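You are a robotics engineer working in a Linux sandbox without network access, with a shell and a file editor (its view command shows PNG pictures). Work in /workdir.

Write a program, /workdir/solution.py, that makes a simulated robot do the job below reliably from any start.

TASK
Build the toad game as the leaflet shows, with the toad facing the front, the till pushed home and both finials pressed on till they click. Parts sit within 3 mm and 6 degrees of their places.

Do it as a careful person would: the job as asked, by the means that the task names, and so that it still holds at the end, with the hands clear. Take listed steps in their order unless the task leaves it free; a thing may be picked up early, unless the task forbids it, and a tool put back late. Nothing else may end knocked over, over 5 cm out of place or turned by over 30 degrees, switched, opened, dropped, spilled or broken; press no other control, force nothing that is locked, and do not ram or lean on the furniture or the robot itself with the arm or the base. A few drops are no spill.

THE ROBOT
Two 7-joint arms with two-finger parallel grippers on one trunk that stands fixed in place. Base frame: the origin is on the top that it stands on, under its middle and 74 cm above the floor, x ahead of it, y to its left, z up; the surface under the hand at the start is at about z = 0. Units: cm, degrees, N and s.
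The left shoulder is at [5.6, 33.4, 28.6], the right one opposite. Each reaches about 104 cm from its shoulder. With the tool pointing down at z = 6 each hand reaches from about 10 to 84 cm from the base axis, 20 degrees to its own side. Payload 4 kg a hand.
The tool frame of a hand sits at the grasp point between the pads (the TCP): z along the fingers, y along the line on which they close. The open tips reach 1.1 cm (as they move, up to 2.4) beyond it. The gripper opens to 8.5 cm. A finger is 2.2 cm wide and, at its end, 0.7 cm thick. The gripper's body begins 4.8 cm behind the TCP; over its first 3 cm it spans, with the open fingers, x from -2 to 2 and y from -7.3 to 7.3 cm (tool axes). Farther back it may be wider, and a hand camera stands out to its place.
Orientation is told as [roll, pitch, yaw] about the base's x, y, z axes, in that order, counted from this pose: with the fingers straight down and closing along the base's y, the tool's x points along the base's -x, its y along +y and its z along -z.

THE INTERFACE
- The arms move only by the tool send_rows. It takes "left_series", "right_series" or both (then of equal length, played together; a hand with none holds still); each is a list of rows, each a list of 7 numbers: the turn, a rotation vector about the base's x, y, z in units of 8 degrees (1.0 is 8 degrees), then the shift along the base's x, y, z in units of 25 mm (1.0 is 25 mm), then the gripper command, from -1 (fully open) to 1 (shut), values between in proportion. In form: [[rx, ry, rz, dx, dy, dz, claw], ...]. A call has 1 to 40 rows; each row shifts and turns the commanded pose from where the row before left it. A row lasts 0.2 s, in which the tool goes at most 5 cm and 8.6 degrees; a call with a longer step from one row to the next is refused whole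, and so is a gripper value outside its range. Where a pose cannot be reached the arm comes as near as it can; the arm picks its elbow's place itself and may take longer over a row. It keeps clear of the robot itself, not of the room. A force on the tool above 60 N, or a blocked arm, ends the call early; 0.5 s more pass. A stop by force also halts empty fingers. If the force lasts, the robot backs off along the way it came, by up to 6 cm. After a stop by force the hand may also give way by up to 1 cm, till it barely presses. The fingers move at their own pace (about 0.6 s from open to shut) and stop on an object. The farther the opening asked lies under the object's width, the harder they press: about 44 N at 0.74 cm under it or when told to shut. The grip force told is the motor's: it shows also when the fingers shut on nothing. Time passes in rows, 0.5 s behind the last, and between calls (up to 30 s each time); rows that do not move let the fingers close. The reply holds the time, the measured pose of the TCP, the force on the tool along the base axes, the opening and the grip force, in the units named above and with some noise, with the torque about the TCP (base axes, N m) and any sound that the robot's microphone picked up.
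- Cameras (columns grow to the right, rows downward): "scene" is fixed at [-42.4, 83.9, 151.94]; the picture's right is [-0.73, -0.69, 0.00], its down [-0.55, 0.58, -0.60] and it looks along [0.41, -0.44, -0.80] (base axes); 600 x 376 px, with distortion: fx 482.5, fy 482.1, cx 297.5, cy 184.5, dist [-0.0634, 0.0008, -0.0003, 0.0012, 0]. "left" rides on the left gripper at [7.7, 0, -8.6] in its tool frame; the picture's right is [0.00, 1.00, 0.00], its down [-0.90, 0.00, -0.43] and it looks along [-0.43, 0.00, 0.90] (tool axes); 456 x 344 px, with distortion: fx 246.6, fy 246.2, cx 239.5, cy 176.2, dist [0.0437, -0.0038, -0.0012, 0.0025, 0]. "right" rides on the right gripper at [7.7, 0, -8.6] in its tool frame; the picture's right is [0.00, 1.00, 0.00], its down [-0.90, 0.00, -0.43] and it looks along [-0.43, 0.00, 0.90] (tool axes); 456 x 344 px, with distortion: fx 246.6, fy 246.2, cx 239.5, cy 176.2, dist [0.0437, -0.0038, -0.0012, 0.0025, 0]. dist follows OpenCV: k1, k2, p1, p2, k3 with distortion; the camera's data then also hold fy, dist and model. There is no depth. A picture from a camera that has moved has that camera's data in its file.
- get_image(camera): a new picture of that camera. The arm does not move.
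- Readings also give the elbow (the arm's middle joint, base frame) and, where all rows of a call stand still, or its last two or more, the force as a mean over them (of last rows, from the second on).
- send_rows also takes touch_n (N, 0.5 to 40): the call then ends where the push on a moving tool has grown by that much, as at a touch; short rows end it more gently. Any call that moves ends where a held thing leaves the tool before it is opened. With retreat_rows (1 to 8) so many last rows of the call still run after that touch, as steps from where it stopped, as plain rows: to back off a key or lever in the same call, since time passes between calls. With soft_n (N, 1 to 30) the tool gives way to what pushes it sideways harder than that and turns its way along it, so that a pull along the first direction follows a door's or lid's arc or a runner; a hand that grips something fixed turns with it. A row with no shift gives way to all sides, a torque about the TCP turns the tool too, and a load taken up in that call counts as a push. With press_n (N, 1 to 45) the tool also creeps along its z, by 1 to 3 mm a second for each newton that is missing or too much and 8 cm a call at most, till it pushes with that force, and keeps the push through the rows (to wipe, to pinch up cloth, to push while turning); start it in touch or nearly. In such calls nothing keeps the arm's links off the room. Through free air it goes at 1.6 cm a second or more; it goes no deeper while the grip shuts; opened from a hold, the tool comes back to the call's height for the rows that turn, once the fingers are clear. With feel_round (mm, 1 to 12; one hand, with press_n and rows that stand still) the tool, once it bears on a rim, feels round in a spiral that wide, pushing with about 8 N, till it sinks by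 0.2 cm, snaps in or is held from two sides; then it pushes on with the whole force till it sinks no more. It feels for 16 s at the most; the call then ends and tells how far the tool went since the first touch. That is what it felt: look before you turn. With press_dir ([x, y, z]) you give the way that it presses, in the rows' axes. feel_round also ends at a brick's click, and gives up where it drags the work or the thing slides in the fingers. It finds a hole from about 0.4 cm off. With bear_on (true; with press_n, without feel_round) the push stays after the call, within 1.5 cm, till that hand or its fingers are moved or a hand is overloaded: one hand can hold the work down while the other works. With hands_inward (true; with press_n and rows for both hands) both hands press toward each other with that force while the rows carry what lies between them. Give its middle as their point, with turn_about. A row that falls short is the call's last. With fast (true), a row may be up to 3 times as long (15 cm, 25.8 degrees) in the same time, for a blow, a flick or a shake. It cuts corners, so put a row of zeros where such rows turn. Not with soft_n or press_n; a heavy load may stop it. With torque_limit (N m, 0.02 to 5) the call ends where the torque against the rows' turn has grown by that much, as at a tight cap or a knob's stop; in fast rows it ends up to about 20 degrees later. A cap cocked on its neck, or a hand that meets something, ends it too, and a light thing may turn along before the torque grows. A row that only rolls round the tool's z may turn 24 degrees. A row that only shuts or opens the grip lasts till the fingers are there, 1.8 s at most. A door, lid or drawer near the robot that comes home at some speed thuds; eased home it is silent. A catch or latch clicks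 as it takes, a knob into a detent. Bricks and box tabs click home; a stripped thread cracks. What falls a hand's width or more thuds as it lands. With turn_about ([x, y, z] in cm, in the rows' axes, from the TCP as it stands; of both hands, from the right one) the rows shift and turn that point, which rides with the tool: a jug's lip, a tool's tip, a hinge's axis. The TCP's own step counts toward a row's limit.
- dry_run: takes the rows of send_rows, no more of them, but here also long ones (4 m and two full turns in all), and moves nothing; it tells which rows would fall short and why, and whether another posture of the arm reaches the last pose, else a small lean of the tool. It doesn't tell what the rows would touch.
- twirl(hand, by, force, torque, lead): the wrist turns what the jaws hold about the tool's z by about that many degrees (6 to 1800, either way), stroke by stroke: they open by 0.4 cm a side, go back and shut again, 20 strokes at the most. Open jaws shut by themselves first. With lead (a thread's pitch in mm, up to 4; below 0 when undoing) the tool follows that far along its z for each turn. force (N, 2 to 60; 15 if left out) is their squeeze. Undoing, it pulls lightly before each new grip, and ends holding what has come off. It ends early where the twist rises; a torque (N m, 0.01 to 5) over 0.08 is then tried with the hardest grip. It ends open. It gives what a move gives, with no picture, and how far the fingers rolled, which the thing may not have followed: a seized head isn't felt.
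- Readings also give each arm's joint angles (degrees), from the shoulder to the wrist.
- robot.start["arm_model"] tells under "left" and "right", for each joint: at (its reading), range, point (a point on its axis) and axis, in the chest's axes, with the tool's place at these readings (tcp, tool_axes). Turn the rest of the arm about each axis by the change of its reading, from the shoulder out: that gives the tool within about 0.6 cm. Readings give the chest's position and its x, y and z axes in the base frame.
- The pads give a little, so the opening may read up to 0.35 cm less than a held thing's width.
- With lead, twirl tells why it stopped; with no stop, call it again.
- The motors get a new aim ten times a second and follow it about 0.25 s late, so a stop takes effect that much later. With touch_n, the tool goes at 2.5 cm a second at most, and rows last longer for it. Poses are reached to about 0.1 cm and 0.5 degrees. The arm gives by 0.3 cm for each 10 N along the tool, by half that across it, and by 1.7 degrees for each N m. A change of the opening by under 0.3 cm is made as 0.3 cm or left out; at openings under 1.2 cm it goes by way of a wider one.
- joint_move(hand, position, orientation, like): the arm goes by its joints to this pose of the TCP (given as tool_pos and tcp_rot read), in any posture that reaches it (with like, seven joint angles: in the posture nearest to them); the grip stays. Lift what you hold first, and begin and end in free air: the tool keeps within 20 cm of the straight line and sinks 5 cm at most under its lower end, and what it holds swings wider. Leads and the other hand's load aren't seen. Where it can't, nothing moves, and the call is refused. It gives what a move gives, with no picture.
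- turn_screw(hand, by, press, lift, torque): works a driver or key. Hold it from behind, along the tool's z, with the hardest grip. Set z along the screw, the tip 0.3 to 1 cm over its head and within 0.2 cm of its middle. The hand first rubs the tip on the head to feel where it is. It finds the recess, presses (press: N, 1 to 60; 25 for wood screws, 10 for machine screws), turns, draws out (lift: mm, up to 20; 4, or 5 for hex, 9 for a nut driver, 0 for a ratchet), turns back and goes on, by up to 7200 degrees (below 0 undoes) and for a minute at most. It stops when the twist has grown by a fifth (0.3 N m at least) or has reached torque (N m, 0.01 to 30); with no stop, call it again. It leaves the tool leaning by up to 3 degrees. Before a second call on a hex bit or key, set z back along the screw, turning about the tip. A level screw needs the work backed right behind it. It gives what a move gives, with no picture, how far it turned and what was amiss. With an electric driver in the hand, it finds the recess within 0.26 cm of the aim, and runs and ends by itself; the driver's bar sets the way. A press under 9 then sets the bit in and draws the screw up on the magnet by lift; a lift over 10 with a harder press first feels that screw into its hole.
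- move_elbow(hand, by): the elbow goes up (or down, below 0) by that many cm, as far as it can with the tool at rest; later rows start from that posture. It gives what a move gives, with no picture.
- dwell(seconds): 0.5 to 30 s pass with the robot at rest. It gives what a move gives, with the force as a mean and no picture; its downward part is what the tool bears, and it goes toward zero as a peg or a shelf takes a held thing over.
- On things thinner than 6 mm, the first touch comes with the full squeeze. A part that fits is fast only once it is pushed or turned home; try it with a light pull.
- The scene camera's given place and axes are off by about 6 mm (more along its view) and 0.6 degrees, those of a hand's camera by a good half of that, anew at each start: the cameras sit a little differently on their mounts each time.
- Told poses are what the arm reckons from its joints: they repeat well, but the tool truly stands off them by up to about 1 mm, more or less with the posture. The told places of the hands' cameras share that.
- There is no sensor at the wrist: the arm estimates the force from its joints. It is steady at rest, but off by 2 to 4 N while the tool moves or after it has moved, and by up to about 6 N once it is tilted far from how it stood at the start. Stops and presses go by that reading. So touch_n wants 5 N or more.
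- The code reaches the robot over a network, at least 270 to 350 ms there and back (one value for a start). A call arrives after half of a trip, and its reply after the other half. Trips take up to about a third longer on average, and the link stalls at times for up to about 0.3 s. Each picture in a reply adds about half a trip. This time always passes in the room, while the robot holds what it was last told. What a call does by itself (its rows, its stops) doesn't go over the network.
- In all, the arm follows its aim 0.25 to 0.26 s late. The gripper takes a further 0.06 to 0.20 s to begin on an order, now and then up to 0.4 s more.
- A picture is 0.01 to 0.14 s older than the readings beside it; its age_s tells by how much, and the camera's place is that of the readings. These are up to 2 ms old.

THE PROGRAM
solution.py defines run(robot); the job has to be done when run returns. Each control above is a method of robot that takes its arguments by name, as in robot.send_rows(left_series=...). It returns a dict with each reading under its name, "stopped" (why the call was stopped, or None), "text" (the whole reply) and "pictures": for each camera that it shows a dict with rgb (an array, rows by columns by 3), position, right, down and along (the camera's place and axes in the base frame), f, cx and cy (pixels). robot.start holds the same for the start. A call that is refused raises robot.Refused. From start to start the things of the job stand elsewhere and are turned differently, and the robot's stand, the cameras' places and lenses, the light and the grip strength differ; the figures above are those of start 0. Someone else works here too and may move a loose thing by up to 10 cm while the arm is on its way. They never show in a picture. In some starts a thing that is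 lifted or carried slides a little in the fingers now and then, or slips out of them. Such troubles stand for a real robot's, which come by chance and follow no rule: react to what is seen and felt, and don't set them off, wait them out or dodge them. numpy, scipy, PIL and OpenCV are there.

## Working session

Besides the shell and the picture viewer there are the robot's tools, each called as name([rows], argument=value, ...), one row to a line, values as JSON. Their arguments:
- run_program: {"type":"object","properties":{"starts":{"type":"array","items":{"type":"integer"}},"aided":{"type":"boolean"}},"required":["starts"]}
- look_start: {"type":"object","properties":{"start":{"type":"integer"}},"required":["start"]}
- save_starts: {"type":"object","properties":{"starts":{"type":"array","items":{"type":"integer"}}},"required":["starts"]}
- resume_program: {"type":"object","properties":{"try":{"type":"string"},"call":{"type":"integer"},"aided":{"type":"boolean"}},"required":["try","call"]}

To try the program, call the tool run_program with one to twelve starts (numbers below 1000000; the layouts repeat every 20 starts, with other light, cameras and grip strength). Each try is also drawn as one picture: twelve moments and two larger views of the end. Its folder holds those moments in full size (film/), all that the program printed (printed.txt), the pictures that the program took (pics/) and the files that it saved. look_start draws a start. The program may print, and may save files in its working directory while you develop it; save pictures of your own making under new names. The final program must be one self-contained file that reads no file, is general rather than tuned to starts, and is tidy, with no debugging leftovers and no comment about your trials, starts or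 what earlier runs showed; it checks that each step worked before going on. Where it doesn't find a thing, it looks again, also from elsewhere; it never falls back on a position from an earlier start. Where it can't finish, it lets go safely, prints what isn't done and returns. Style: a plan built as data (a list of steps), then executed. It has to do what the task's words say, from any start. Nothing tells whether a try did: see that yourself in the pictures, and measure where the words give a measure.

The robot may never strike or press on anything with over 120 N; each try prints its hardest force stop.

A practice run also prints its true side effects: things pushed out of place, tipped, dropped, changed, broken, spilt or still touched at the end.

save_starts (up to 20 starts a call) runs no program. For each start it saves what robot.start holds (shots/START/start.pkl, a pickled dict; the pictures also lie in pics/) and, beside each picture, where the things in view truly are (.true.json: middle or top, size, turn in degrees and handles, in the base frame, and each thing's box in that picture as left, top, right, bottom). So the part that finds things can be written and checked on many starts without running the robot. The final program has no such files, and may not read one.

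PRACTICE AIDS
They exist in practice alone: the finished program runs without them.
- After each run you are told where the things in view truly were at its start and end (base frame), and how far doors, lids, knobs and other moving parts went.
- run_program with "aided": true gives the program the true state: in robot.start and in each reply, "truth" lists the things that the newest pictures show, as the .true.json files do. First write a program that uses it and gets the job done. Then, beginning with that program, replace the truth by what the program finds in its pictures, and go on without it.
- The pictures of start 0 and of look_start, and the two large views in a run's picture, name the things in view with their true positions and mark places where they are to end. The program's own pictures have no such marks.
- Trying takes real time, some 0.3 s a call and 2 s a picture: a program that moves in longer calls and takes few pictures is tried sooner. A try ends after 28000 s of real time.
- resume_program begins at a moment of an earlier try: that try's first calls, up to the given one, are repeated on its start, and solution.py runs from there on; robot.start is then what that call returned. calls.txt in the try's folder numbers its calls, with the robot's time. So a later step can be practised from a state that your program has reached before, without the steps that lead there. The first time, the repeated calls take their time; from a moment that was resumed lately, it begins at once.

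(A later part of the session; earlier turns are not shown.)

```bash
cd /workdir && ls && wc -l src/*.py && cat src/a_base.py src/b_shape.py
```

```text
build.py
cases.py
chk.py
dev.py
ed.py
ex1.py
exp_small.py
geo.py
lg.sh
lib0.py
lib1.py
lib2.py
m1.py
m2.py
m3.py
m4.py
m5.py
m6.py
m7.py
m8.py
m9.py
mk.py
pics
runs
shots
solution.py
src
src_014
src_016
start0
t1.py
t10.py
t11.py
t12.py
t13.py
t14.py
t15.py
t16.py
t17.py
t18.py
t19.py
t2.py
t20.py
t21.py
t22.py
t23.py
t24.py
t25.py
t26.py
t27.py
t3.py
t30.py
t31.py
t32.py
t33.py
t34.py
t35.py
t36.py
t37.py
t38.py
t39.py
t4.py
t40.py
t41.py
t42.py
t43.py
t44.py
t45.py
t5.py
t50.py
t51.py
t52.py
t53.py
t6.py
t60.py
t61.py
t62.py
t63.py
t64.py
t7.py
t8.py
t9.py
t_kin.py
tmp
viz.py
    86 src/a_base.py
   152 src/b_shape.py
   152 src/c2_parts.py
    65 src/c_models.py
   384 src/d_view.py
   233 src/e_scene.py
    72 src/k_kin.py
   165 src/l_arm.py
   197 src/m_plan.py
   168 src/n_job.py
   445 src/o_build.py
   138 src/z_dev.py
  2257 total
"""Builds the toad game (sapo) with a two-armed robot.

Lengths are in cm, angles in degrees, forces in N; poses are 4 x 4 matrices.
"""
import itertools
from collections import Counter, namedtuple
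from contextlib import suppress
from dataclasses import dataclass, replace
from functools import cached_property, lru_cache, partial

import cv2
import numpy as np
from scipy.spatial import ConvexHull
from scipy.spatial.transform import Rotation

# ---------------------------------------------------------------------------
# Poses
# ---------------------------------------------------------------------------

X, Y, Z = np.eye(3)
DOWN = np.diag([-1.0, 1.0, -1.0, 1.0])      # the tool with its fingers straight down
inv = np.linalg.inv


def length(v):
    return np.linalg.norm(v, axis=-1)


def unit(v):
    v = np.asarray(v, float)
    return v / np.maximum(length(v), 1e-12)[..., None]


def shift(*offset):
    pose = np.eye(4)
    pose[:3, 3] = np.ravel(offset)
    return pose


def turn(axis, angle=1.0):
    pose = np.eye(4)
    pose[:3, :3] = cv2.Rodrigues(np.radians(np.asarray(axis, float) * angle))[0]
    return pose


def about(point, motion):
    """The motion, carried out about a point instead of the origin."""
    return shift(point) @ motion @ shift(-np.asarray(point))


def apply(pose, points):
    return np.asarray(points, float) @ pose[:3, :3].T + pose[:3, 3]


def rotvec(pose):
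    return Rotation.from_matrix(pose[:3, :3]).as_rotvec(degrees=True)


def apart(a, b):
    """Distance and angle between two poses."""
    return length(a[:3, 3] - b[:3, 3]), length(rotvec(inv(a) @ b))


def blend(a, b, share):
    pose = turn(rotvec(b @ inv(a)), share) @ a
    pose[:3, 3] = a[:3, 3] + share * (b[:3, 3] - a[:3, 3])
    return pose


def align(a, b):
    """The least turn that takes direction a to direction b."""
    axis = np.cross(unit(a), unit(b))
    if length(axis) < 1e-8:
        return np.eye(4) if np.dot(a, b) > 0 else turn(unit(np.cross(a, [0.3, 0.5, 0.8])), 180)
    return turn(unit(axis), np.degrees(np.arctan2(length(axis), unit(a) @ unit(b))))


def heading(direction):
    return np.degrees(np.arctan2(direction[1], direction[0]))


def slope(direction):
    """Angle between a direction and the vertical."""
    return np.degrees(np.arccos(np.clip(unit(direction)[2], -1, 1)))


# ---------------------------------------------------------------------------
# Shapes
# ---------------------------------------------------------------------------

def box(xs, ys, zs):
    return np.array(list(itertools.product(xs, ys, zs)), float)


def slab(profile, half):
    """A profile of (x, z) points, drawn out along y."""
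    return np.array([(x, y, z) for x, z in profile for y in (-half, half)])


def lathe(profile, sides=16):
    """A profile of (radius, z) points, swept round z."""
    angles = np.linspace(0, 2 * np.pi, sides, endpoint=False)
    grow = 1 + (1 - np.cos(np.pi / sides)) * 2 / 3
    return np.array([(r * grow * np.cos(a), r * grow * np.sin(a), z) for r, z in profile for a in angles])


def ball(middle, radii, sides=14):
    angles = np.linspace(0, np.pi, sides // 2, endpoint=False) + np.pi / sides
    grow = 1 + (1 - np.cos(np.pi / sides)) * 2 / 3
    return lathe(grow * np.c_[np.sin(angles), np.cos(angles)], sides) * radii + middle


def rod(start, end, radius, sides=10):
    axis = np.subtract(end, start)
    return apply(shift(start) @ align(Z, axis), lathe([(radius, 0), (radius, length(axis))], sides))


def both_sides(*solids):
    return [solid * (side, 1, 1) for solid in solids for side in (-1, 1)]


Body = namedtuple("Body", "shape pose")
Patch = namedtuple("Patch", "colour points normal")
Edges = namedtuple("Edges", "points tangents first second colours")


def mark(colour, outline):
    """A flat patch on a face, its outline counter-clockwise as seen from outside."""
    outline = np.array(outline, float)
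    return Patch(colour, outline, unit(np.cross(outline[1] - outline[0], outline[2] - outline[1])))


class Shape:
    """A rigid thing: convex solids, listed by colour, and marks on them. Dark marks are holes."""

    def __init__(self, spacing, marks=(), **solids):
        self.spacing, self.marks = spacing, list(marks)
        self.hulls = [ConvexHull(solid) for group in solids.values() for solid in group]
        self.colours = np.array([colour for colour, group in solids.items() for _ in group])
        self.solids = [Patch(colour, hull.points[hull.vertices], None) for colour, hull in zip(self.colours, self.hulls)]
        planes = [np.unique(hull.equations.round(5), axis=0) for hull in self.hulls]
        self.planes = np.vstack(planes)
        self.starts = np.cumsum([0] + [len(p) for p in planes[:-1]])
        self.corners = np.vstack([solid.points for solid in self.solids])
        self.low, self.high = self.corners.min(0), self.corners.max(0)
        self.middle = (self.low + self.high) / 2
        self.radius = length(self.corners - self.middle).max()

    def distance(self, points):
        """A lower bound of each point's distance, below zero inside."""
        heights = points @ self.planes[:, :3].T + self.planes[:, 3]
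        return np.maximum.reduceat(heights, self.starts, axis=1).min(1)

    def entry(self, eye, targets):
        """At which share of the way from the eye to each target the ray enters, and the colour that it meets."""
        shares = np.full((len(targets), len(self.solids)), np.inf)
        near = length(np.cross(unit(targets - eye), self.middle - eye)) < self.radius
        if near.any():
            rates = ((targets[near] - eye) @ self.planes[:, :3].T + 1e-12).astype(np.float32)
            cuts = -(self.planes[:, :3] @ eye + self.planes[:, 3]).astype(np.float32) / rates
            enter = np.maximum.reduceat(np.where(rates < 0, cuts, -np.inf), self.starts, axis=1)
            leave = np.minimum.reduceat(np.where(rates > 0, cuts, np.inf), self.starts, axis=1)
            shares[near] = np.where((enter < leave) & (enter > 0), enter, np.inf)
        return shares.min(1), self.colours[shares.argmin(1)]

    def along(self, start, end, first, second, colour):
        count = max(1, round(length(end - start) / self.spacing), min(4, round(length(end - start) / 0.2)))
        return [(start + share * (end - start), unit(end - start), first, second, colour)
                for share in (np.arange(count) + 0.5) / count]

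    @cached_property
    def edges(self):
        """Points along the open edges, each with its two faces' normals."""
        rims, rows = [], []
        for hole in self.marks:
            if hole.colour == "dark":
                for start, end in zip(hole.points, np.roll(hole.points, -1, 0)):
                    rims += self.along(start, end, hole.normal, np.cross(hole.normal, unit(end - start)), "rim")
        for hull, solid in zip(self.hulls, self.solids):
            normals = hull.equations[:, :3]
            for face, neighbours in enumerate(hull.neighbors):
                for corner, other in enumerate(neighbours):
                    if other > face and normals[face] @ normals[other] < 0.99999:
                        start, end = hull.points[np.delete(hull.simplices[face], corner)]
                        rows += self.along(start, end, normals[face], normals[other], solid.colour)
        edges = Edges(*map(np.array, zip(*rims, *rows)))
        ways = edges.first + edges.second, edges.first - edges.second, edges.second - edges.first
        keep = np.all([self.distance(edges.points + 0.02 * unit(way)) > -0.001 for way in ways], axis=0)
        keep[:len(rims)] = True
        return Edges(*(column[keep] for column in edges))

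    @cached_property
    def skin(self):
        """Points spread over the surface."""
        points = [self.corners]
        for hull in self.hulls:
            for triangle in hull.points[hull.simplices]:
                steps = int(np.ceil(length(triangle - np.roll(triangle, 1, 0)).max() / self.spacing))
                i, j = np.triu_indices(steps + 1)
                points.append(np.c_[i, j - i, steps - j] @ triangle / steps)
        points = np.vstack(points)
        points = points[np.unique(np.round(points / self.spacing), axis=0, return_index=True)[1]]
        return points[self.distance(points) > -0.05]


def clearance(movers, obstacles, enough):
    """How far some bodies stay from others; it isn't worked out beyond what is enough."""
    least = enough
    for shape, pose in movers:
        middle = apply(pose, shape.middle)
        for other, place in obstacles:
            if length(apply(place, other.middle) - middle) < shape.radius + other.radius + enough:
                points = apply(inv(place) @ pose, shape.skin)
                points = points[np.all((points > other.low - enough) & (points < other.high + enough), axis=1)]
                least = min(least, other.distance(points).min()) if len(points) else least
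    return least


def lowest(shape, pose):
    return apply(pose, shape.corners)[:, 2].min()


def crown(shape, pose):
    """A high point of a body, near its middle."""
    points = apply(pose, shape.skin)
    return points[np.argmax(points[:, 2] - 0.3 * length((points - apply(pose, shape.middle))[:, :2]))]


def patches(bodies):
    """The bodies' solids and marks in their places, in the order in which they cover each other from above."""
    placed = []
    for shape, pose in bodies:
        solids = [solid._replace(points=apply(pose, solid.points)) for solid in shape.solids]
        placed += sorted(solids, key=lambda solid: solid.points[:, 2].max())
        placed += [Patch(colour, apply(pose, points), pose[:3, :3] @ normal) for colour, points, normal in shape.marks]
    return placed
```

```bash
cd /workdir && cat src/c_models.py src/c2_parts.py
```

```text
# ---------------------------------------------------------------------------
# The kit. Each thing's x runs to the right and its y to the back of the game.
# ---------------------------------------------------------------------------

DECK, POST_TOP = 7.0, 15.0
HOLES = [(x, y) for x in (-6, 6) for y in (4.6, 0.2, -4.2)] + [(0, -4.6)]
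HOLE_RADIUS = 1.1
RECESSES = [(0, 2.6, 1.88, 1.88)] + [(x, -4.2, 0.38, 0.78) for x in (-7.8, -4.2, 4.2, 7.8)]


def cabinet_shape():
    circle = lathe([(HOLE_RADIUS, DECK)], 20)
    square = np.array([(-1, -1, 0), (1, -1, 0), (1, 1, 0), (-1, 1, 0)])
    holes = ([mark("dark", circle + (x, y, 0)) for x, y in HOLES]
             + [mark("dark", square * (w, d, 0) + (x, y, DECK)) for x, y, w, d in RECESSES])
    low, tall = (DECK, 10.0), (DECK, POST_TOP)
    posts = both_sides(
        box((8.8, 11), (-9, -7.48), low), box((8.8, 9.42), (-7.48, -6.8), low),
        box((10.38, 11), (-7.48, -6.8), low), box((9.48, 11), (7.48, 9), tall),
        box((8.8, 9.48), (8.38, 9), tall), box((8.8, 9.42), (6.8, 7.42), tall),
        box((10.38, 11), (6.8, 7.48), tall))
    fittings = both_sides(box((1.8, 2.2), (-5.4, -3.8), (DECK, 8.6)), box((1.8, 2.2), (-5.4, -4.95), (8.6, 9.6)),
                          box((1.8, 2.2), (-4.25, -3.8), (8.6, 9.6)), rod((9.9, 7.9, POST_TOP), (9.9, 7.9, 15.8), 0.3))
    return Shape(0.4, holes, cream=[box((-11, 11), (-9, 9), (6.2, DECK))], brass=fittings,
                 green=posts + [box((-11, 11), (-9, 9), (0, 6.2))])


CABINET = cabinet_shape()


def fingertip(gap):
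    """How far the fingertips reach beyond the grasp point at this opening."""
    return np.sqrt(5.75 ** 2 - (gap / 2 - 0.57) ** 2) - 3.3


@lru_cache(None)
def gripper_shapes(gap):
    """The fingers and the rest of the hand, in the tool frame."""
    inner, tip = gap / 2, fingertip(gap)

    def link(start, end, width):
        ring = lathe([(0.65, 0)], 8)[:, :2]
        return apply(turn(Z, 90), slab(np.vstack([ring + start, ring + end]), width))

    knuckle, heel = (inner + 0.75, tip - 4.4), (inner + 2.35, tip - 4.9)
    crank = (np.interp(gap, (0, 2.5, 8.5), (5.3, 5.75, 6.25)), np.interp(gap, (0, 2.5, 8.5), (-6.0, -6.7, -8.4)))
    finger = [box((-1.1, 1.1), (inner, inner + 0.7), (tip - 3.75, tip)),
              box((-0.8, 0.8), (inner + 0.6, inner + 1.3), (tip - 4.4, tip - 0.7))]
    links = [link(knuckle, (1.32, -7.6), 1.95), link(knuckle, heel, 1.4), link(heel, crank, 1.4),
             link(crank, (3.1, -8.3), 1.0)]
    rest = [apply(turn(Z, 90), slab([(-2, -4.7), (2, -4.7), (4.1, -8), (-4.1, -8), (3.7, -10), (-3.7, -10)], 1.6)),
            lathe([(3.8, -9.8), (3.8, -22)], 12), lathe([(4.7, -22), (4.7, -35)], 12),
            box((-5.6, -3.3), (-1.8, 1.8), (-11.7, -8.1)), box((3.5, 8.1), (-4.8, 4.8), (-16.5, -13.6)),
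            slab([(6.4, -9.0), (8.8, -8.0), (9.8, -10.3), (7.4, -11.3), (3.5, -12.3), (3.5, -11.3)], 1.8)]

    def pair(solids):
        return [solid * (1, side, 1) for solid in solids for side in (-1, 1)]

    return Shape(0.35, black=pair(finger)), Shape(0.9, black=pair(links) + rest)


# The light flanks of the open fingers' pads, which face the hand's camera.
PADS = Shape(0.2, pad=[box((1.099, 1.1), (4.468 * side, 4.962 * side), (-2.575, 0.84)) for side in (-1, 1)])


def toad_shape():
    head = apply(shift(0, -0.7, 4.6) @ turn(X, -25), ball((0, 0, 0), (1.3, 1.3, 0.5)))
    return Shape(0.2, brass=[box((-1.8, 1.8), (-1.8, 1.8), (0, 1.4)), ball((0, 0.55, 2.7), (1.5, 1.5, 1.25)),
                             ball((0, -0.95, 3.35), (1.4, 1.35, 0.33)), head,
                             *both_sides(ball((0.82, -0.1, 5.05), 0.32), ball((1.35, 0.8, 2), (0.45, 1, 0.58)),
                                         rod((1.3, -1.3, 1.4), (1.1, -0.8, 3), 0.28, 6))],
                 grey=[ball((0, -0.6, 3.9), (1.1, 1.1, 0.5))])


def mill_shape():
    blade = box((-1.68, 1.68), (-1.45, 1.45), (-0.1, 0.1))
    return Shape(0.2, brass=[rod((-2.7, 0, 0), (2.7, 0, 0), 0.23), apply(turn(X, 45), blade),
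                             apply(turn(X, -45), blade)])


def bridge_shape():
    spokes = [np.array([np.cos(a), np.sin(a)]) for a in np.radians(np.arange(0, 181, 30))]
    arch = [slab([radius * spoke + (0, 1.7) for spoke in pair for radius in (1.5, 2.1)], 0.7)
            for pair in zip(spokes, spokes[1:])]
    return Shape(0.2, brass=both_sides(box((1.5, 2.1), (-0.7, 0.7), (0, 1.7))) + arch)


def finial_shape():
    return Shape(0.2, brass=[lathe([(1.2, 0), (1.2, 1.1)], 24), lathe([(0.55, 1.1), (0.55, 1.8)], 12),
                             ball((0, 0, 2.35), 0.9, 20)])


def till_shape():
    frame = [box((-5, 5), (0, 6), (0, 0.3)), box((-5, 5), (5.6, 6), (0.3, 2.3)), box((-5, 5), (0, 0.4), (0.3, 2.3)),
             *both_sides(box((4.6, 5), (0.4, 5.6), (0.3, 2.3)), box((1.5, 1.85), (0.4, 5.6), (0.3, 2.3)))]
    plate = [box((-5.6, 5.6), (-0.6, 0), zs) for zs in ((0, 2.29), (2.29, 3))]
    front = mark("red", [(-5.6, -0.6, 0), (5.6, -0.6, 0), (5.6, -0.6, 3), (-5.6, -0.6, 3)])
    return Shape(0.3, [front], wood=frame, red=plate, brass=[box((-0.8, 0.8), (-2.6, -0.6), (0.9, 2.1))])


def back_wall_shape():
    top = [(x, 8.3 - 0.65 * (x / 9.4) ** 2) for x in np.linspace(-9.4, 9.4, 9)]
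    return Shape(0.4, red=[slab(top + [(9.4, 0), (-9.4, 0)], 0.4)])


def side_wall_shape():
    return Shape(0.4, red=[slab([(-7.4, 0), (7.4, 0), (7.4, 7.6), (5, 7.6), (-7.4, 2.85)], 0.4)])


TOAD, MILL, BRIDGE, FINIAL, TILL = toad_shape(), mill_shape(), bridge_shape(), finial_shape(), till_shape()
BACK_WALL, SIDE_WALL = back_wall_shape(), side_wall_shape()
BOARD = Shape(0.6, tray=[box((-10, 10), (-11.5, 11.5), (0, 0.8)), box((-10, 10), (10.85, 11.5), (0.8, 2)),
                         *[rod((x, 8.5, 0.8), (x, 8.5, 1.5), 0.25, 6) for x in (2.5, 7)]])
RACK = Shape(0.6, tray=[box((-11, 11), (-8.5, 8.5), (0, 0.8))]
             + both_sides(*[box((3.2, 5.8), (y + 0.45 * s, y + 0.9 * s), (0.8, 2.2)) for y in (-5.5, 0, 5.5) for s in (-1, 1)]))
LEAFLET = Shape(1.5, paper=[apply(turn(Z, 90), slab([(-9.65, 0), (9.65, 26.5), (9.65, 0)], 21))])
STAND = Shape(1.5, black=[lathe([(4.5, 0), (4.5, 8)]), box((-9, 5), (-2.6, 2.6), (6, 9)), rod((0, 0, 8), (-5, 0, 60), 2.5),
                          *[lathe([(5.6, 0), (5.6, 35)]) + (6, y, 0) for y in (-33, 33)]])


def resting(shape, rotation):
    """The pose in which a shape, so turned, stands on z = 0 with its middle over the origin."""
    middle = apply(rotation, shape.middle)
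    return shift(-middle[0], -middle[1], -apply(rotation, shape.corners)[:, 2].min()) @ rotation


# A rough grip serves to set a part down or to hand it over, never to bring it into its seat.
Grip = namedtuple("Grip", "tool width effort rough")


def grips(pinch, across, width, bite, leans=(0,), rolls=(0, 180), effort=0.0, rough=False):
    """Tool poses in a part's frame. The pads close on the pinch point; their tips pass it by the bite."""
    tools = [shift(pinch) @ turn(across, lean) @ align(Y, across) @ DOWN @ turn(Z, roll)
             for lean in leans for roll in rolls]
    return [Grip(tool @ shift(0, 0, bite - fingertip(width)), width, effort, rough) for tool in tools]


def rough_grips(pinch, across, width, bite, leans, effort=1.0):
    return grips(pinch, across, width, bite, leans, effort=effort, rough=True)


def wall_grips(shape, x, z):
    """Grips by the faces: so far off the middle that the hand's camera sees the nearer end, and rough ones all round."""
    found = grips((x, 0, z), Y, 0.8, 1.2, rolls=[180]) + grips((x, 0, z + 0.8), Y, 0.8, 1.2, rolls=[180], effort=1)
    for lean in range(0, 360, 45):
        outside = shape.middle + 20 * turn(Y, lean)[:3, 2]
        depth = 20 * shape.entry(outside, shape.middle[None])[0][0] + 1.2
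        found += rough_grips(outside - depth * turn(Y, lean)[:3, 2], Y, 0.8, 0.8, [lean], 2)
    return found


SAME, HALF_TURN = np.eye(4), turn(Z, 180)
STEEP = [lean for lean in range(-165, 181, 15) if abs(lean) > 15]


@dataclass(eq=False)
class Kind:
    name: str
    shape: Shape
    colours: list                       # the colours by which it is found
    rests: tuple = ((SAME, 360),)       # the ways it can lie, upright first, each with its range of headings
    grips: tuple = ()
    twins: tuple = (SAME,)              # the turns that leave it the same
    count: int = 1
    steady: float = 0                   # the tilt from which it rocks back upright


FURNISHING = {kind.name: kind for kind in [
    Kind("cabinet", CABINET, ["cream", "dark", "green"]), Kind("board", BOARD, ["tray"], [(SAME, 180)]),
    Kind("rack", RACK, ["tray"], [(SAME, 180)]), Kind("leaflet", LEAFLET, ["paper"])]}
KINDS = {kind.name: kind for kind in [
    Kind("toad", TOAD, ["brass"], steady=10,
         rests=[(turn(*tilt), 360) for tilt in ((X, 0), (X, -86), (X, 80), (Y, 90), (Y, -90))],
         grips=grips((0, 0, 1.4), X, 3.6, 0.62, (0, -15, 15)) + rough_grips((0, 0, 1.4), X, 3.6, 0.4, STEEP)
         + rough_grips((1.2, 0, 1.3), Y, 3.6, 0.45, (45, 90, 135)) + rough_grips((-1.2, 0, 1.3), Y, 3.6, 0.45, (-45, -90, -135))),
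    Kind("mill", MILL, ["brass"], [(SAME, 180)], twins=[turn(X, angle) @ half for angle in range(0, 360, 90) for half in (SAME, HALF_TURN)],
         grips=grips((0, 0, 0), X, 5.4, 0.85) + grips((0, 0, 0), X, 5.4, 0.6, (0, -15, 15), effort=0.5)
         + grips((0, 0, 0), Y, 2.2, 0.3, effort=2) + rough_grips((0, 0, 0), X, 5.4, 0.4, (30, 45, 60))
         + rough_grips((0.6, 0, 0.4), Y, 2.2, 0.3, (45, 90))),
    Kind("bridge", BRIDGE, ["brass"], [(SAME, 180), (turn(X, 90), 360)], twins=[SAME, HALF_TURN], count=2,
         grips=grips((0, 0, 3.4), Y, 1.4, 1.2, (0, -15, 15)) + grips((0, 0, 3.4), Y, 1.4, 0.3, effort=1.5)
         + grips((0, 0, 1.3), X, 4.2, 0.4, (0, -15, 15), effort=2) + rough_grips((0, 0.45, 1.1), X, 4.2, 0.25, (-38, -45, -52, -135))
         + rough_grips((0, 0, 1.1), X, 4.2, 0.5, (-90, 180)) + rough_grips((1.8, 0, 1.9), Y, 1.4, 0.6, (45, 90, 135))
         + rough_grips((0, 0, 1.9), Z, 3.8, 0.5, [180], 2)),
    Kind("back wall", BACK_WALL, ["red"], [(SAME, 180), (turn(X, 90), 360)], twins=[SAME, HALF_TURN],
         grips=wall_grips(BACK_WALL, 3.8, 4) + rough_grips((8.3, 0, 3.96), Z, 7.92, 0.3, (0, 180))),
    Kind("side wall", SIDE_WALL, ["red"], [(SAME, 360), (turn(X, 90), 360), (turn(X, -90), 360)], count=2,
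         grips=wall_grips(SIDE_WALL, 1.6, 4) + rough_grips((-6.3, 0, 1.84), Z, 3.68, 0.3, (0, 180))
         + rough_grips((6.2, 0, 3.8), Z, 7.6, 0.3, (0, 180))),
    Kind("finial", FINIAL, ["brass"], [(SAME, 1), (turn(X, 101), 360)], count=2, steady=20,
         twins=[turn(Z, angle) for angle in range(0, 360, 30)],
         grips=grips((0, 0, 0.65), X, 2.4, 0.45) + rough_grips((0, 0, 0.8), X, 2.4, 0.4, (-58, -65))
         + rough_grips((0, 0, 0.8), X, 2.4, 0.4, (-30, -73, -100, -140), 3) + rough_grips((0, 0, 1.63), Z, 3.25, 0.3, [180], 3)
         + rough_grips((0, 1, 0.55), Z, 1.1, 0.2, [180], 3)),
    Kind("till", TILL, ["red", "brass"], [(SAME, 360), (turn(X, -90), 360), (turn(X, 173.5), 360)],
         grips=grips((0, -2.3, 1.5), X, 1.6, 0.65, (0, -8, 12), [0]) + rough_grips((0, 3, 2), X, 3.7, 0.5, range(-30, 31, 15))
         + rough_grips((0, -1.9, 1.5), X, 1.6, 0.4, (0, 45, 90, 135, 180), 2) + rough_grips((0, -1.9, 1.5), Z, 1.2, 0.4, (-45, 0, 45), 2)
         + rough_grips((3.4, 2.7, 1.3), Y, 6.6, 0.3, (0, 45, 90, 180), 3) + rough_grips((-3.4, 2.7, 1.3), Y, 6.6, 0.3, (0, -45, -90, 180), 3))]}

# seat:   the part's place in the cabinet's frame
# insert: how the hand brings it there
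# finish: what makes it fast once the hand has let go
# gates:  where, counted from the seat, it enters a socket, a groove or an opening
# beside: a shift that sets a small part on the rim instead, to feel how deep it lies in the fingers
Step = namedtuple("Step", "name kind seat insert finish gates beside", defaults=[None])
SOCKET, PIN, SIDE_GROOVES = [(0, 0, 0.6)], [(0, 0, 0.8)], [(0, -0.25, 8), (0, 0, 3)]
PLAN = [Step(name, KINDS[kind], *rest) for name, kind, *rest in [
    ("toad", "toad", shift(0, 2.6, 6.4), "set in", None, SOCKET, (0.6, 0.6, 0)),
    ("mill", "mill", shift(0, -4.6, 8.8), "set in", None, [(0, 0, 1.03)], (0, 0.58, 0)),
    ("left bridge", "bridge", shift(-6, -4.2, 6.4), "set in", None, SOCKET, (0, 0.6, 0)),
    ("right bridge", "bridge", shift(6, -4.2, 6.4), "set in", None, SOCKET, (0, 0.6, 0)),
    ("back wall", "back wall", shift(0, 7.9, DECK), "slide down", "press down", [(0, 0, 8)]),
    ("left side wall", "side wall", shift(-9.9, 0, DECK) @ turn(Z, 90), "slide down", "press down", SIDE_GROOVES),
    ("right side wall", "side wall", shift(9.9, 0, DECK) @ turn(Z, 90), "slide down", "press down", SIDE_GROOVES),
    ("left finial", "finial", shift(-9.9, 7.9, POST_TOP), "set in", "click on", PIN, (0, 0.6, 0)),
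    ("right finial", "finial", shift(9.9, 7.9, POST_TOP), "set in", "click on", PIN, (0, 0.6, 0)),
    ("till", "till", shift(0, -9, 1.5), "slide in", "push home", [(0, -6, 0.2)])]]
```

```bash
cd /workdir && cat src/d_view.py
```

```text
# ---------------------------------------------------------------------------
# Pictures
# ---------------------------------------------------------------------------

# Each material is a line of tones (log red/green, log blue/green), counted from
# the deck's cream, and the width of that line. Gloss draws a tone toward grey.
MATERIALS = {
    "cream": ([(-0.03, 0.08), (0.07, -0.12)], 0.06),
    "wood": ([(0.24, -0.12), (0.42, -0.5)], 0.06),
    "table": ([(0.3, 0.2), (0.68, -0.22), (0.87, -0.85)], 0.09),
    "brass": ([(0.25, -0.8), (0.5, -1.3), (0.9, -2.2), (0.9, -1.45), (1.4, -1.2)], 0.12),
    "green": ([(-0.6, 0.1), (-0.8, -0.35), (-1.5, -0.25)], 0.18),
    "red": ([(1.0, 0.4), (1.5, 0), (2.4, 0)], 0.15),
    "grey": ([(-0.1, 0.42), (-0.2, 0.55)], 0.1)}
LOOKS = {"tray": "wood", "paper": "grey", "pad": "grey", "red fold": "red", "wood fold": "wood", "rim": "cream"}
CREAM = np.array([0.2, -0.62])
TONE_STEP, TONE_LIMIT = 0.025, 2.5


def material_table():
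    """For each tone, the chance of each material."""
    axis = np.arange(-TONE_LIMIT, TONE_LIMIT + TONE_STEP, TONE_STEP)
    tones = np.stack(np.meshgrid(axis, axis, indexing="ij"), -1)
    scores = []
    for line, width in MATERIALS.values():
        points = np.vstack([np.linspace(a, b, 12) for a, b in zip(line, line[1:])])
        scores.append((1 + (length(tones[:, :, None] - points).min(2) / width) ** 2 / 6) ** -4)
    return np.float32(scores / np.sum(scores, 0))


MATERIAL_TABLE = material_table()


def small_motion(values):
    """A shift (three values) and a turn (three more) as one pose."""
    return shift(values[:3]) @ turn(values[3:6])


def sample(image, pixels):
    """The image's values at pixel places given as rows x columns x 2; zero outside."""
    return cv2.remap(image, pixels.astype(np.float32), None, cv2.INTER_LINEAR)


def fill(canvas, corners, value):
    outline = cv2.convexHull(np.int32(np.clip(corners, -4000, 4000) * 16))
    cv2.fillConvexPoly(canvas, outline, value, shift=4)


def camera_pose(picture):
    pose = shift(picture["position"])
    pose[:3, :3] = Rotation.from_matrix(np.array([picture["right"], picture["down"], picture["along"]]).T).as_matrix()
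    return pose


class Camera:
    """What is known of a hand camera: its told mount, that mount's error and its colour cast."""

    def __init__(self, picture, tool):
        self.mount = inv(tool) @ camera_pose(picture)
        self.error, self.cream = np.eye(4), CREAM


class View:
    """One picture from a hand camera, with the hand as it then stood."""

    def __init__(self, picture, camera, gap, reading):
        self.camera, self.told, self.gap, self.reading = camera, camera_pose(picture), gap, reading
        self.focal = np.array([picture["f"], picture.get("fy", picture["f"])])
        self.centre = np.array([picture["cx"], picture["cy"]])
        self.dist = np.array(picture.get("dist", np.zeros(5)), float)
        self.light = cv2.GaussianBlur(((picture["rgb"].astype(np.float32) + 0.5) / 256) ** 2.2, (0, 0), 0.6)
        logs = np.log(self.light + 0.002)
        self.tones = logs[..., [0, 2]] - logs[..., [1]]
        self.develop()

    def develop(self):
        """Applies the camera's calibration and sorts the pixels by material."""
        self.pose, self.tool = self.told @ self.camera.error, self.told @ inv(self.camera.mount)
        self.eye, self.hand = self.pose[:3, 3], [Body(shape, self.tool) for shape in gripper_shapes(round(self.gap, 1))]
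        cells = np.rint((np.clip(self.tones - self.camera.cream, -TONE_LIMIT, TONE_LIMIT) + TONE_LIMIT) / TONE_STEP)
        chance = dict(zip(MATERIALS, MATERIAL_TABLE[:, cells[..., 0].astype(int), cells[..., 1].astype(int)]))
        brightness = self.light[..., 1]
        deck = np.average(brightness, weights=chance["cream"] * brightness + 1e-9)
        chance["dark"] = 1 / (1 + (brightness / np.float32(0.25 * deck)) ** 4)
        chance["cream"] = chance["cream"] * (1 - chance["dark"])
        total = self.light.sum(2)
        chance["rim"] = 1 / (1 + (0.35 * cv2.dilate(cv2.blur(total, (3, 3)), np.ones((11, 11), np.uint8)) / total) ** 4)
        chance["red fold"], chance["wood fold"] = chance["red"], chance["wood"] + chance["table"] + chance["brass"]
        chance["paper"] = chance["grey"] * np.clip(brightness / 0.1 - 1, 0, 1)
        darkest = cv2.erode(cv2.blur(brightness, (3, 3)), np.ones((25, 25), np.uint8))
        chance["pad"] = (0.3 + 0.7 * chance["grey"]) / (1 + (1.8 * darkest / brightness) ** 6)
        chance["tray"] = chance["wood"] + chance["brass"] + chance["red"]
        chance["brass"] = np.maximum(chance["brass"], 0.45 * np.clip(10 * self.light[..., 0] - 7.5, 0, 1))
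        self.chance = chance
        self.open = 1 - self.covered(patches(self.hand), 3)

    def project(self, points):
        local = (points - self.eye) @ self.pose[:3, :3]
        x, y = np.clip(np.moveaxis(local[..., :2] / np.maximum(local[..., 2:], 1e-3), -1, 0), -3, 3)
        k1, k2, p1, p2, k3 = self.dist
        r = np.minimum(x * x + y * y, 2)
        gain = 1 + r * (k1 + r * (k2 + r * k3))
        return np.stack([x * gain + 2 * p1 * x * y + p2 * (r + 2 * x * x),
                         y * gain + 2 * p2 * x * y + p1 * (r + 2 * y * y)], -1) * self.focal + self.centre

    def covered(self, solids, margin):
        """One where these solids, grown by some pixels, show in the picture, else zero."""
        canvas = np.zeros(self.light.shape[:2], np.float32)
        for solid in solids:
            if np.min((solid.points - self.eye) @ self.pose[:3, 2]) > 1:
                fill(canvas, self.project(solid.points), 1.0)
        return cv2.dilate(canvas, np.ones((2 * margin + 1,) * 2, np.uint8))


# ---------------------------------------------------------------------------
# Finding things by their coloured silhouettes
# ---------------------------------------------------------------------------

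Match = namedtuple("Match", "score share seen pose")


class Evidence:
    """What some views show round a place, laid out on a level grid through it.

    Pixels that the hand or the given solids cover count neither for nor against anything.
    """

    def __init__(self, views, solids, middle, half, cell):
        self.middle, self.cell = np.array(middle, float), cell
        self.half = np.ceil(np.broadcast_to(half, 2) / cell).astype(int)
        xs, ys = (np.arange(-n, n + 1) * cell for n in self.half)
        self.grid = np.stack(np.meshgrid(xs, ys, 0.0), -1)[:, :, 0] + middle
        self.layers = []
        for view in views:
            pixels = view.project(self.grid)
            known = sample(view.open * (1 - view.covered(solids, 1)), pixels)
            if known.any():
                self.layers.append((view, pixels, known, {}))

    @staticmethod
    def votes(layer, colour):
        view, pixels, known, cache = layer
        if colour not in cache:
            cache[colour] = known * (1.75 * sample(view.chance[colour], pixels) - 0.75)
        return cache[colour]

    def agreed(self, colour):
        """Where the views agree on this colour."""
        votes = sum(self.votes(layer, colour) for layer in self.layers)
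        seen = sum(layer[2] for layer in self.layers)
        return np.uint8(votes > np.maximum(0.4 * seen, 0.4) * np.ones(self.grid.shape[:2]))

    def blobs(self, colour, area):
        """Middles of the patches of this colour, the largest first."""
        _, _, stats, middles = cv2.connectedComponentsWithStats(self.agreed(colour))
        areas = stats[:, cv2.CC_STAT_AREA] * self.cell ** 2
        return [self.middle + np.r_[(middles[label] - self.half) * self.cell, 0]
                for label in 1 + np.argsort(-areas[1:]) if areas[label] > area]

    def match(self, group, pose, colours, span):
        """Slides a group of bodies from a pose by up to span; gives the best fit of their colours."""
        drawing = patches(Body(shape, pose @ place) for shape, place in group)
        corners = np.vstack([patch.points for patch in drawing])
        ends = np.cumsum([len(patch.points) for patch in drawing])[:-1]
        steps = np.ceil(np.broadcast_to(span, 2) / self.cell).astype(int)
        total, stencils = np.zeros(2 * steps[::-1] + 1, np.float32), []
        for layer in self.layers:
            eye = layer[0].eye
            cast = eye + (corners - eye) * (eye[2] - self.middle[2]) / np.maximum(eye[2] - corners[:, 2:], 1)
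            cells = (cast - self.middle)[:, :2] / self.cell + self.half
            low = np.maximum(np.floor(cells.min(0)), steps).astype(int)
            high = np.minimum(np.ceil(cells.max(0)) + 1, 2 * self.half + 1 - steps).astype(int)
            if np.any(high <= low):
                continue
            canvas = np.zeros(3 * (high - low)[::-1], np.uint8)
            for patch, corners_here in zip(drawing, np.split(3 * (cells - low) + 1, ends)):
                if patch.normal is None or patch.normal @ (eye - patch.points[0]) > 0:
                    fill(canvas, corners_here, colours.index(patch.colour) + 1 if patch.colour in colours else 0)
            canvas = canvas[1::3, 1::3]
            window = np.s_[low[1] - steps[1]:high[1] + steps[1], low[0] - steps[0]:high[0] + steps[0]]
            for number, colour in enumerate(colours, 1):
                stencil = np.float32(canvas == number)
                if stencil.any():
                    total += cv2.matchTemplate(self.votes(layer, colour)[window], stencil, cv2.TM_CCORR)
            stencils.append((layer[2][window], canvas > 0))
        row, column = np.unravel_index(total.argmax(), total.shape)
        seen = sum(known[row:, column:][:len(used), :len(used.T)][used].sum() for known, used in stencils)
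        whole = max((used.sum() for _, used in stencils), default=0)
        offset = (np.array([column, row]) - steps) * self.cell
        return Match(total.max() * self.cell ** 2, total.max() / (seen + 1), seen / (whole + 1), shift(*offset, 0) @ pose)


# ---------------------------------------------------------------------------
# Measuring things by their edges
# ---------------------------------------------------------------------------

# A shape in a view. Its pose is placing(values), for the values that are to be measured.
Sighting = namedtuple("Sighting", "shape view placing blockers")
Outline = namedtuple("Outline", "points pixels normals weights")
Measure = namedtuple("Measure", "values doubts support")


def outline(shape, pose, view, blockers):
    """The points where a view shows a shape against another colour, or a fold of a wall; their pixels, normals and colours."""
    edges, eye = shape.edges, apply(inv(pose), view.eye)
    rays = eye - edges.points
    facing = np.sort([(unit(rays) * normals).sum(1) for normals in (edges.first, edges.second)], axis=0)
    folds = (facing[0] > 0.12) & np.isin(edges.colours, ("red", "wood")) & ((edges.first * edges.second).sum(1) < 0.5)
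    edges = edges._replace(colours=np.char.add(edges.colours, np.where(folds, " fold", "")))
    chosen = np.flatnonzero(folds | (facing[0] * facing[1] < 0))
    pixels = view.project(apply(pose, edges.points[chosen]))
    chosen = chosen[np.all((pixels > 5) & (pixels < np.array(view.light.shape[1::-1]) - 6), axis=1)]
    points, tangents, first, second, colours = (column[chosen] for column in edges)
    across = np.cross(rays[chosen], tangents)
    beside = points + 0.006 * across * np.sign((across * (first + second)).sum(1, keepdims=True))
    hits = [other.entry(apply(inv(place), view.eye), apply(inv(place) @ pose, np.vstack([points, beside])))
            for other, place in [Body(shape, pose), *blockers]]
    shares, met = (np.array(column) for column in zip(*hits))
    backdrop = np.where(np.isfinite(shares.min(0)), met[shares.argmin(0), np.arange(2 * len(points))], "")
    ranges = length(rays[chosen])
    clear = (shares.min(0)[:len(points)] > 1 - 0.06 / ranges) & (backdrop[len(points):] != colours)
    clear &= length(across) > 0.2 * ranges
    pixels, ahead, outside = (view.project(apply(pose, places[clear])) for places in (
        points, points + 0.01 * tangents, beside))
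    normals = unit((ahead - pixels)[:, ::-1] * (1, -1))
    normals *= np.sign(((outside - pixels) * normals).sum(1, keepdims=True))
    return points[clear], pixels, normals, colours[clear]


def trace(shape, pose, view, blockers, reach):
    """Looks across the expected outline, so many pixels each way, for the edge of the thing's colour."""
    points, pixels, normals, colours = outline(shape, pose, view, blockers)
    offsets, weights = np.zeros(len(points)), np.zeros(len(points))
    steps = np.arange(-reach - 2.5, reach + 2.6, 0.5)
    for colour in set(colours):
        own = colours == colour
        places = pixels[own, None] + steps[:, None] * normals[own, None]
        light, chance = sample(view.light, places), sample(view.chance[colour], places)
        tone = np.exp(np.insert(MATERIALS[LOOKS.get(colour, colour)][0][1] + view.camera.cream, 1, 0))
        rise = light[:, 2:] - light[:, :-2]
        fold = colour.endswith("fold")
        shading = 0.6 if fold else 0.75
        rise = length(rise - shading * (rise @ unit(tone))[..., None] * unit(tone))[:, 3:-3]
        before, peak, after = rise[:, :-2], rise[:, 1:-1], rise[:, 2:]
        fitting = (0.05 + chance[:, :-10]) * (chance[:, 10:] if fold else 1.1 - chance[:, 10:])
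        merit = (peak >= before) * (peak > after) * peak * fitting * (1 - 0.4 * (steps[5:-5] / reach) ** 2)
        best = np.arange(len(merit)), merit.argmax(1)
        bend = np.minimum(before[best] - 2 * peak[best] + after[best], -1e-9)
        offsets[own] = steps[5:-5][best[1]] + np.clip(0.25 * (before[best] - after[best]) / bend, -0.25, 0.25)
        grain = 0.0015 + 0.01 * light.mean((1, 2))
        weights[own] = (merit[best] > 0) * fitting[best] / (1 + (grain / (peak[best] + 1e-9)) ** 2)
    return Outline(points, pixels + offsets[:, None] * normals, normals, weights)


def measure(sightings, spreads, reaches=(5, 2.5, 1.5)):
    """The values at which the shapes' outlines lie on the pictures' edges.

    The spreads tell how far each value is expected to lie from zero.
    """
    spreads = np.array(spreads, float)
    free = np.flatnonzero(spreads)
    values = np.zeros(len(spreads))
    for reach in reaches:
        traces = [trace(shape, placing(values), view, blockers, reach) for shape, view, placing, blockers in sightings]

        def misses(trial):
            return np.concatenate([((s.view.project(apply(s.placing(trial), t.points)) - t.pixels) * t.normals).sum(1)
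                                   for s, t in zip(sightings, traces)])

        miss = misses(values)
        slopes = np.array([misses(values + 0.01 * step) - miss for step in np.diag(spreads)[free]]).T / 0.01
        trust = np.concatenate([t.weights * 300 / (20 + t.weights.sum()) for t in traces])
        change = np.zeros(len(free))
        for width in np.geomspace(reach, 0.25 * reach, 6):
            closeness = 1 / (1 + ((miss + slopes @ change) / width) ** 2) ** 2
            weighted = slopes.T * trust * closeness
            normal = weighted @ slopes + np.eye(len(free))
            change = np.linalg.solve(normal, -weighted @ miss - values[free] / spreads[free])
        values[free] += change * spreads[free]
    doubts = np.zeros(len(spreads))
    doubts[free] = np.sqrt(np.diag(inv(normal))) * spreads[free]
    near = np.abs(miss + slopes @ change) < 1
    return Measure(values, doubts, np.concatenate([t.weights for t in traces])[near].sum() / (len(miss) + 5))


def nudged(body, values):
    """A body's pose after a small motion about its middle, along the base's axes."""
    return about(apply(body.pose, body.shape.middle), small_motion(values)) @ body.pose


def shown(view, error):
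    """How things seem to move if a view's camera is off by a small motion."""
    return view.pose @ inv(view.pose @ small_motion(error))


def settle(body, views, spreads, blockers=(), reaches=(5, 2.5, 1.5)):
    """A body's pose as its edges in the views give it, and how well they support it.

    Several views also tell what is left of the error in the camera's bearing.
    """
    def placing(view, values):
        return shown(view, np.r_[0, 0, 0, values[6:], 0]) @ nudged(body, values)

    sightings = [Sighting(body.shape, view, partial(placing, view), [*view.hand, *blockers]) for view in views]
    bearing = 0.2 if len(views) > 1 else 0
    found = measure(sightings, [*spreads, bearing, bearing], reaches)
    return nudged(body, found.values), found


def follow_wall(shape, view, held, pads, blockers):
    """A wall's pose in the tool frame, in which it may have slid or pivoted; and how well the view supports it.

    The hand sees it edge on, with glare along it: the edges across it fix the pose, those along it only check it.
    """
    points, _, normals, _ = outline(shape, view.tool @ held, view, blockers)
    if len(points) < 8:
        return held, 0
    logs, across = np.log(view.light + 0.05), np.abs(normals[:, 1]) > 0.7
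    rises = [length(cv2.Sobel(logs, -1, *order)) for order in ((0, 1), (1, 0))]
    rows, columns = (rise / (rise + 1.2) for rise in rises)
    columns = cv2.dilate(columns, np.ones((1, 3), np.uint8))
    weights = np.where(across, 0.25, 3 / max(1, np.sum(~across)))
    best = np.zeros(3)
    for spans in (np.s_[-0.2:0.21:0.1, -0.4:2.6:0.1, -12:12.1:0.5], np.s_[-0.12:0.13:0.03, -0.15:0.16:0.025, -0.75:0.8:0.125]):
        trials = best + np.mgrid[spans].reshape(3, -1).T
        pivots = Rotation.from_rotvec(trials[:, 2:] * Y, degrees=True).as_matrix()
        moved = (apply(held, points) - pads) @ pivots.transpose(0, 2, 1) + pads + (trials[:, :2] @ [X, Z])[:, None]
        pixels = view.project(apply(view.tool, moved))
        support = np.where(across, sample(rows, pixels), sample(columns, pixels)) @ weights
        doubt = 0.12 * np.log1p(np.sum((trials * (10, 10, 1)) ** 2, axis=1)) + 7 * trials[:, 0] ** 2
        best = trials[np.argmax(support - doubt)]
    return about(pads, shift(best[0], 0, best[1]) @ turn(Y, best[2])) @ held, support.max() / weights.sum()


def follow_till(shape, view, held, pads, blockers):
    """The same for the till, whose edges show well enough to be traced from a number of guesses."""
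    def fit(start, reaches):
        def moved(values):
            return about(pads, small_motion(values)) @ start

        sighting = Sighting(shape, view, lambda values: view.tool @ moved(values), blockers)
        found = measure([sighting], (0.15, 0.03, 0.15, 0.1, 1.5, 0.1), reaches)
        return moved(found.values), found.support

    def merit(found):
        pose, support = found
        return support - 0.1 * length(apply(pose @ inv(held), pads) - pads) - 0.01 * apart(pose, held)[1]

    starts = [about(pads, shift(-slide * view.tool[2, :3]) @ turn(Y, pivot)) @ held
              for slide in (0, 0.4, 0.8, 1.4) for pivot in (0, -4, 4, -9, 9, -15, 15)]
    return fit(max((fit(start, (5, 2.5)) for start in starts), key=merit)[0], (2.5, 1.5))


def calibrate(camera, views, cabinet):
    """Finds a camera's mount error and colour cast, and the cabinet's pose. False if the views disagree.

    The cabinet fixes the camera's bearing from afar, the hand's own pads from close by.
    """
    def cabinet_pose(number, values):
        arm_error = np.r_[values[12:15], 0, 0, 0] + values[15 + 6 * number:][:6]
        return shown(views[number], values[6:12] + arm_error) @ nudged(cabinet, values)

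    def pads_pose(view, values):
        return shown(view, values[6:12]) @ view.tool

    far = [Sighting(CABINET, view, partial(cabinet_pose, number), view.hand) for number, view in enumerate(views)]
    near = [Sighting(PADS, view, partial(pads_pose, view), ()) for view in views]
    spreads = [1, 1, 0, 0, 0, 3] + [0.4] * 6 + [0.12] * 3 + [0.04] * 6 * len(views)
    for sightings, reaches in (far, (9, 6, 3)), (far + near, (7, 5, 3, 2, 1.5)):
        found = measure(sightings, spreads, reaches)
        if found.support < 0.4:
            return False
        cabinet.pose, camera.error = nudged(cabinet, found.values), camera.error @ small_motion(found.values[6:12])
        for view in views:
            view.develop()
    deck = apply(cabinet.pose, [[(x, y, DECK) for x in np.linspace(-4, 4, 9) for y in (-8, -2, -1, 0, 6, 7, 8)]])
    tones = np.vstack([sample(view.tones, view.project(deck))[sample(view.open, view.project(deck)) > 0.99]
                       for view in views])
    camera.cream = np.median(tones, axis=0)
    for view in views:
        view.develop()
    return True
```

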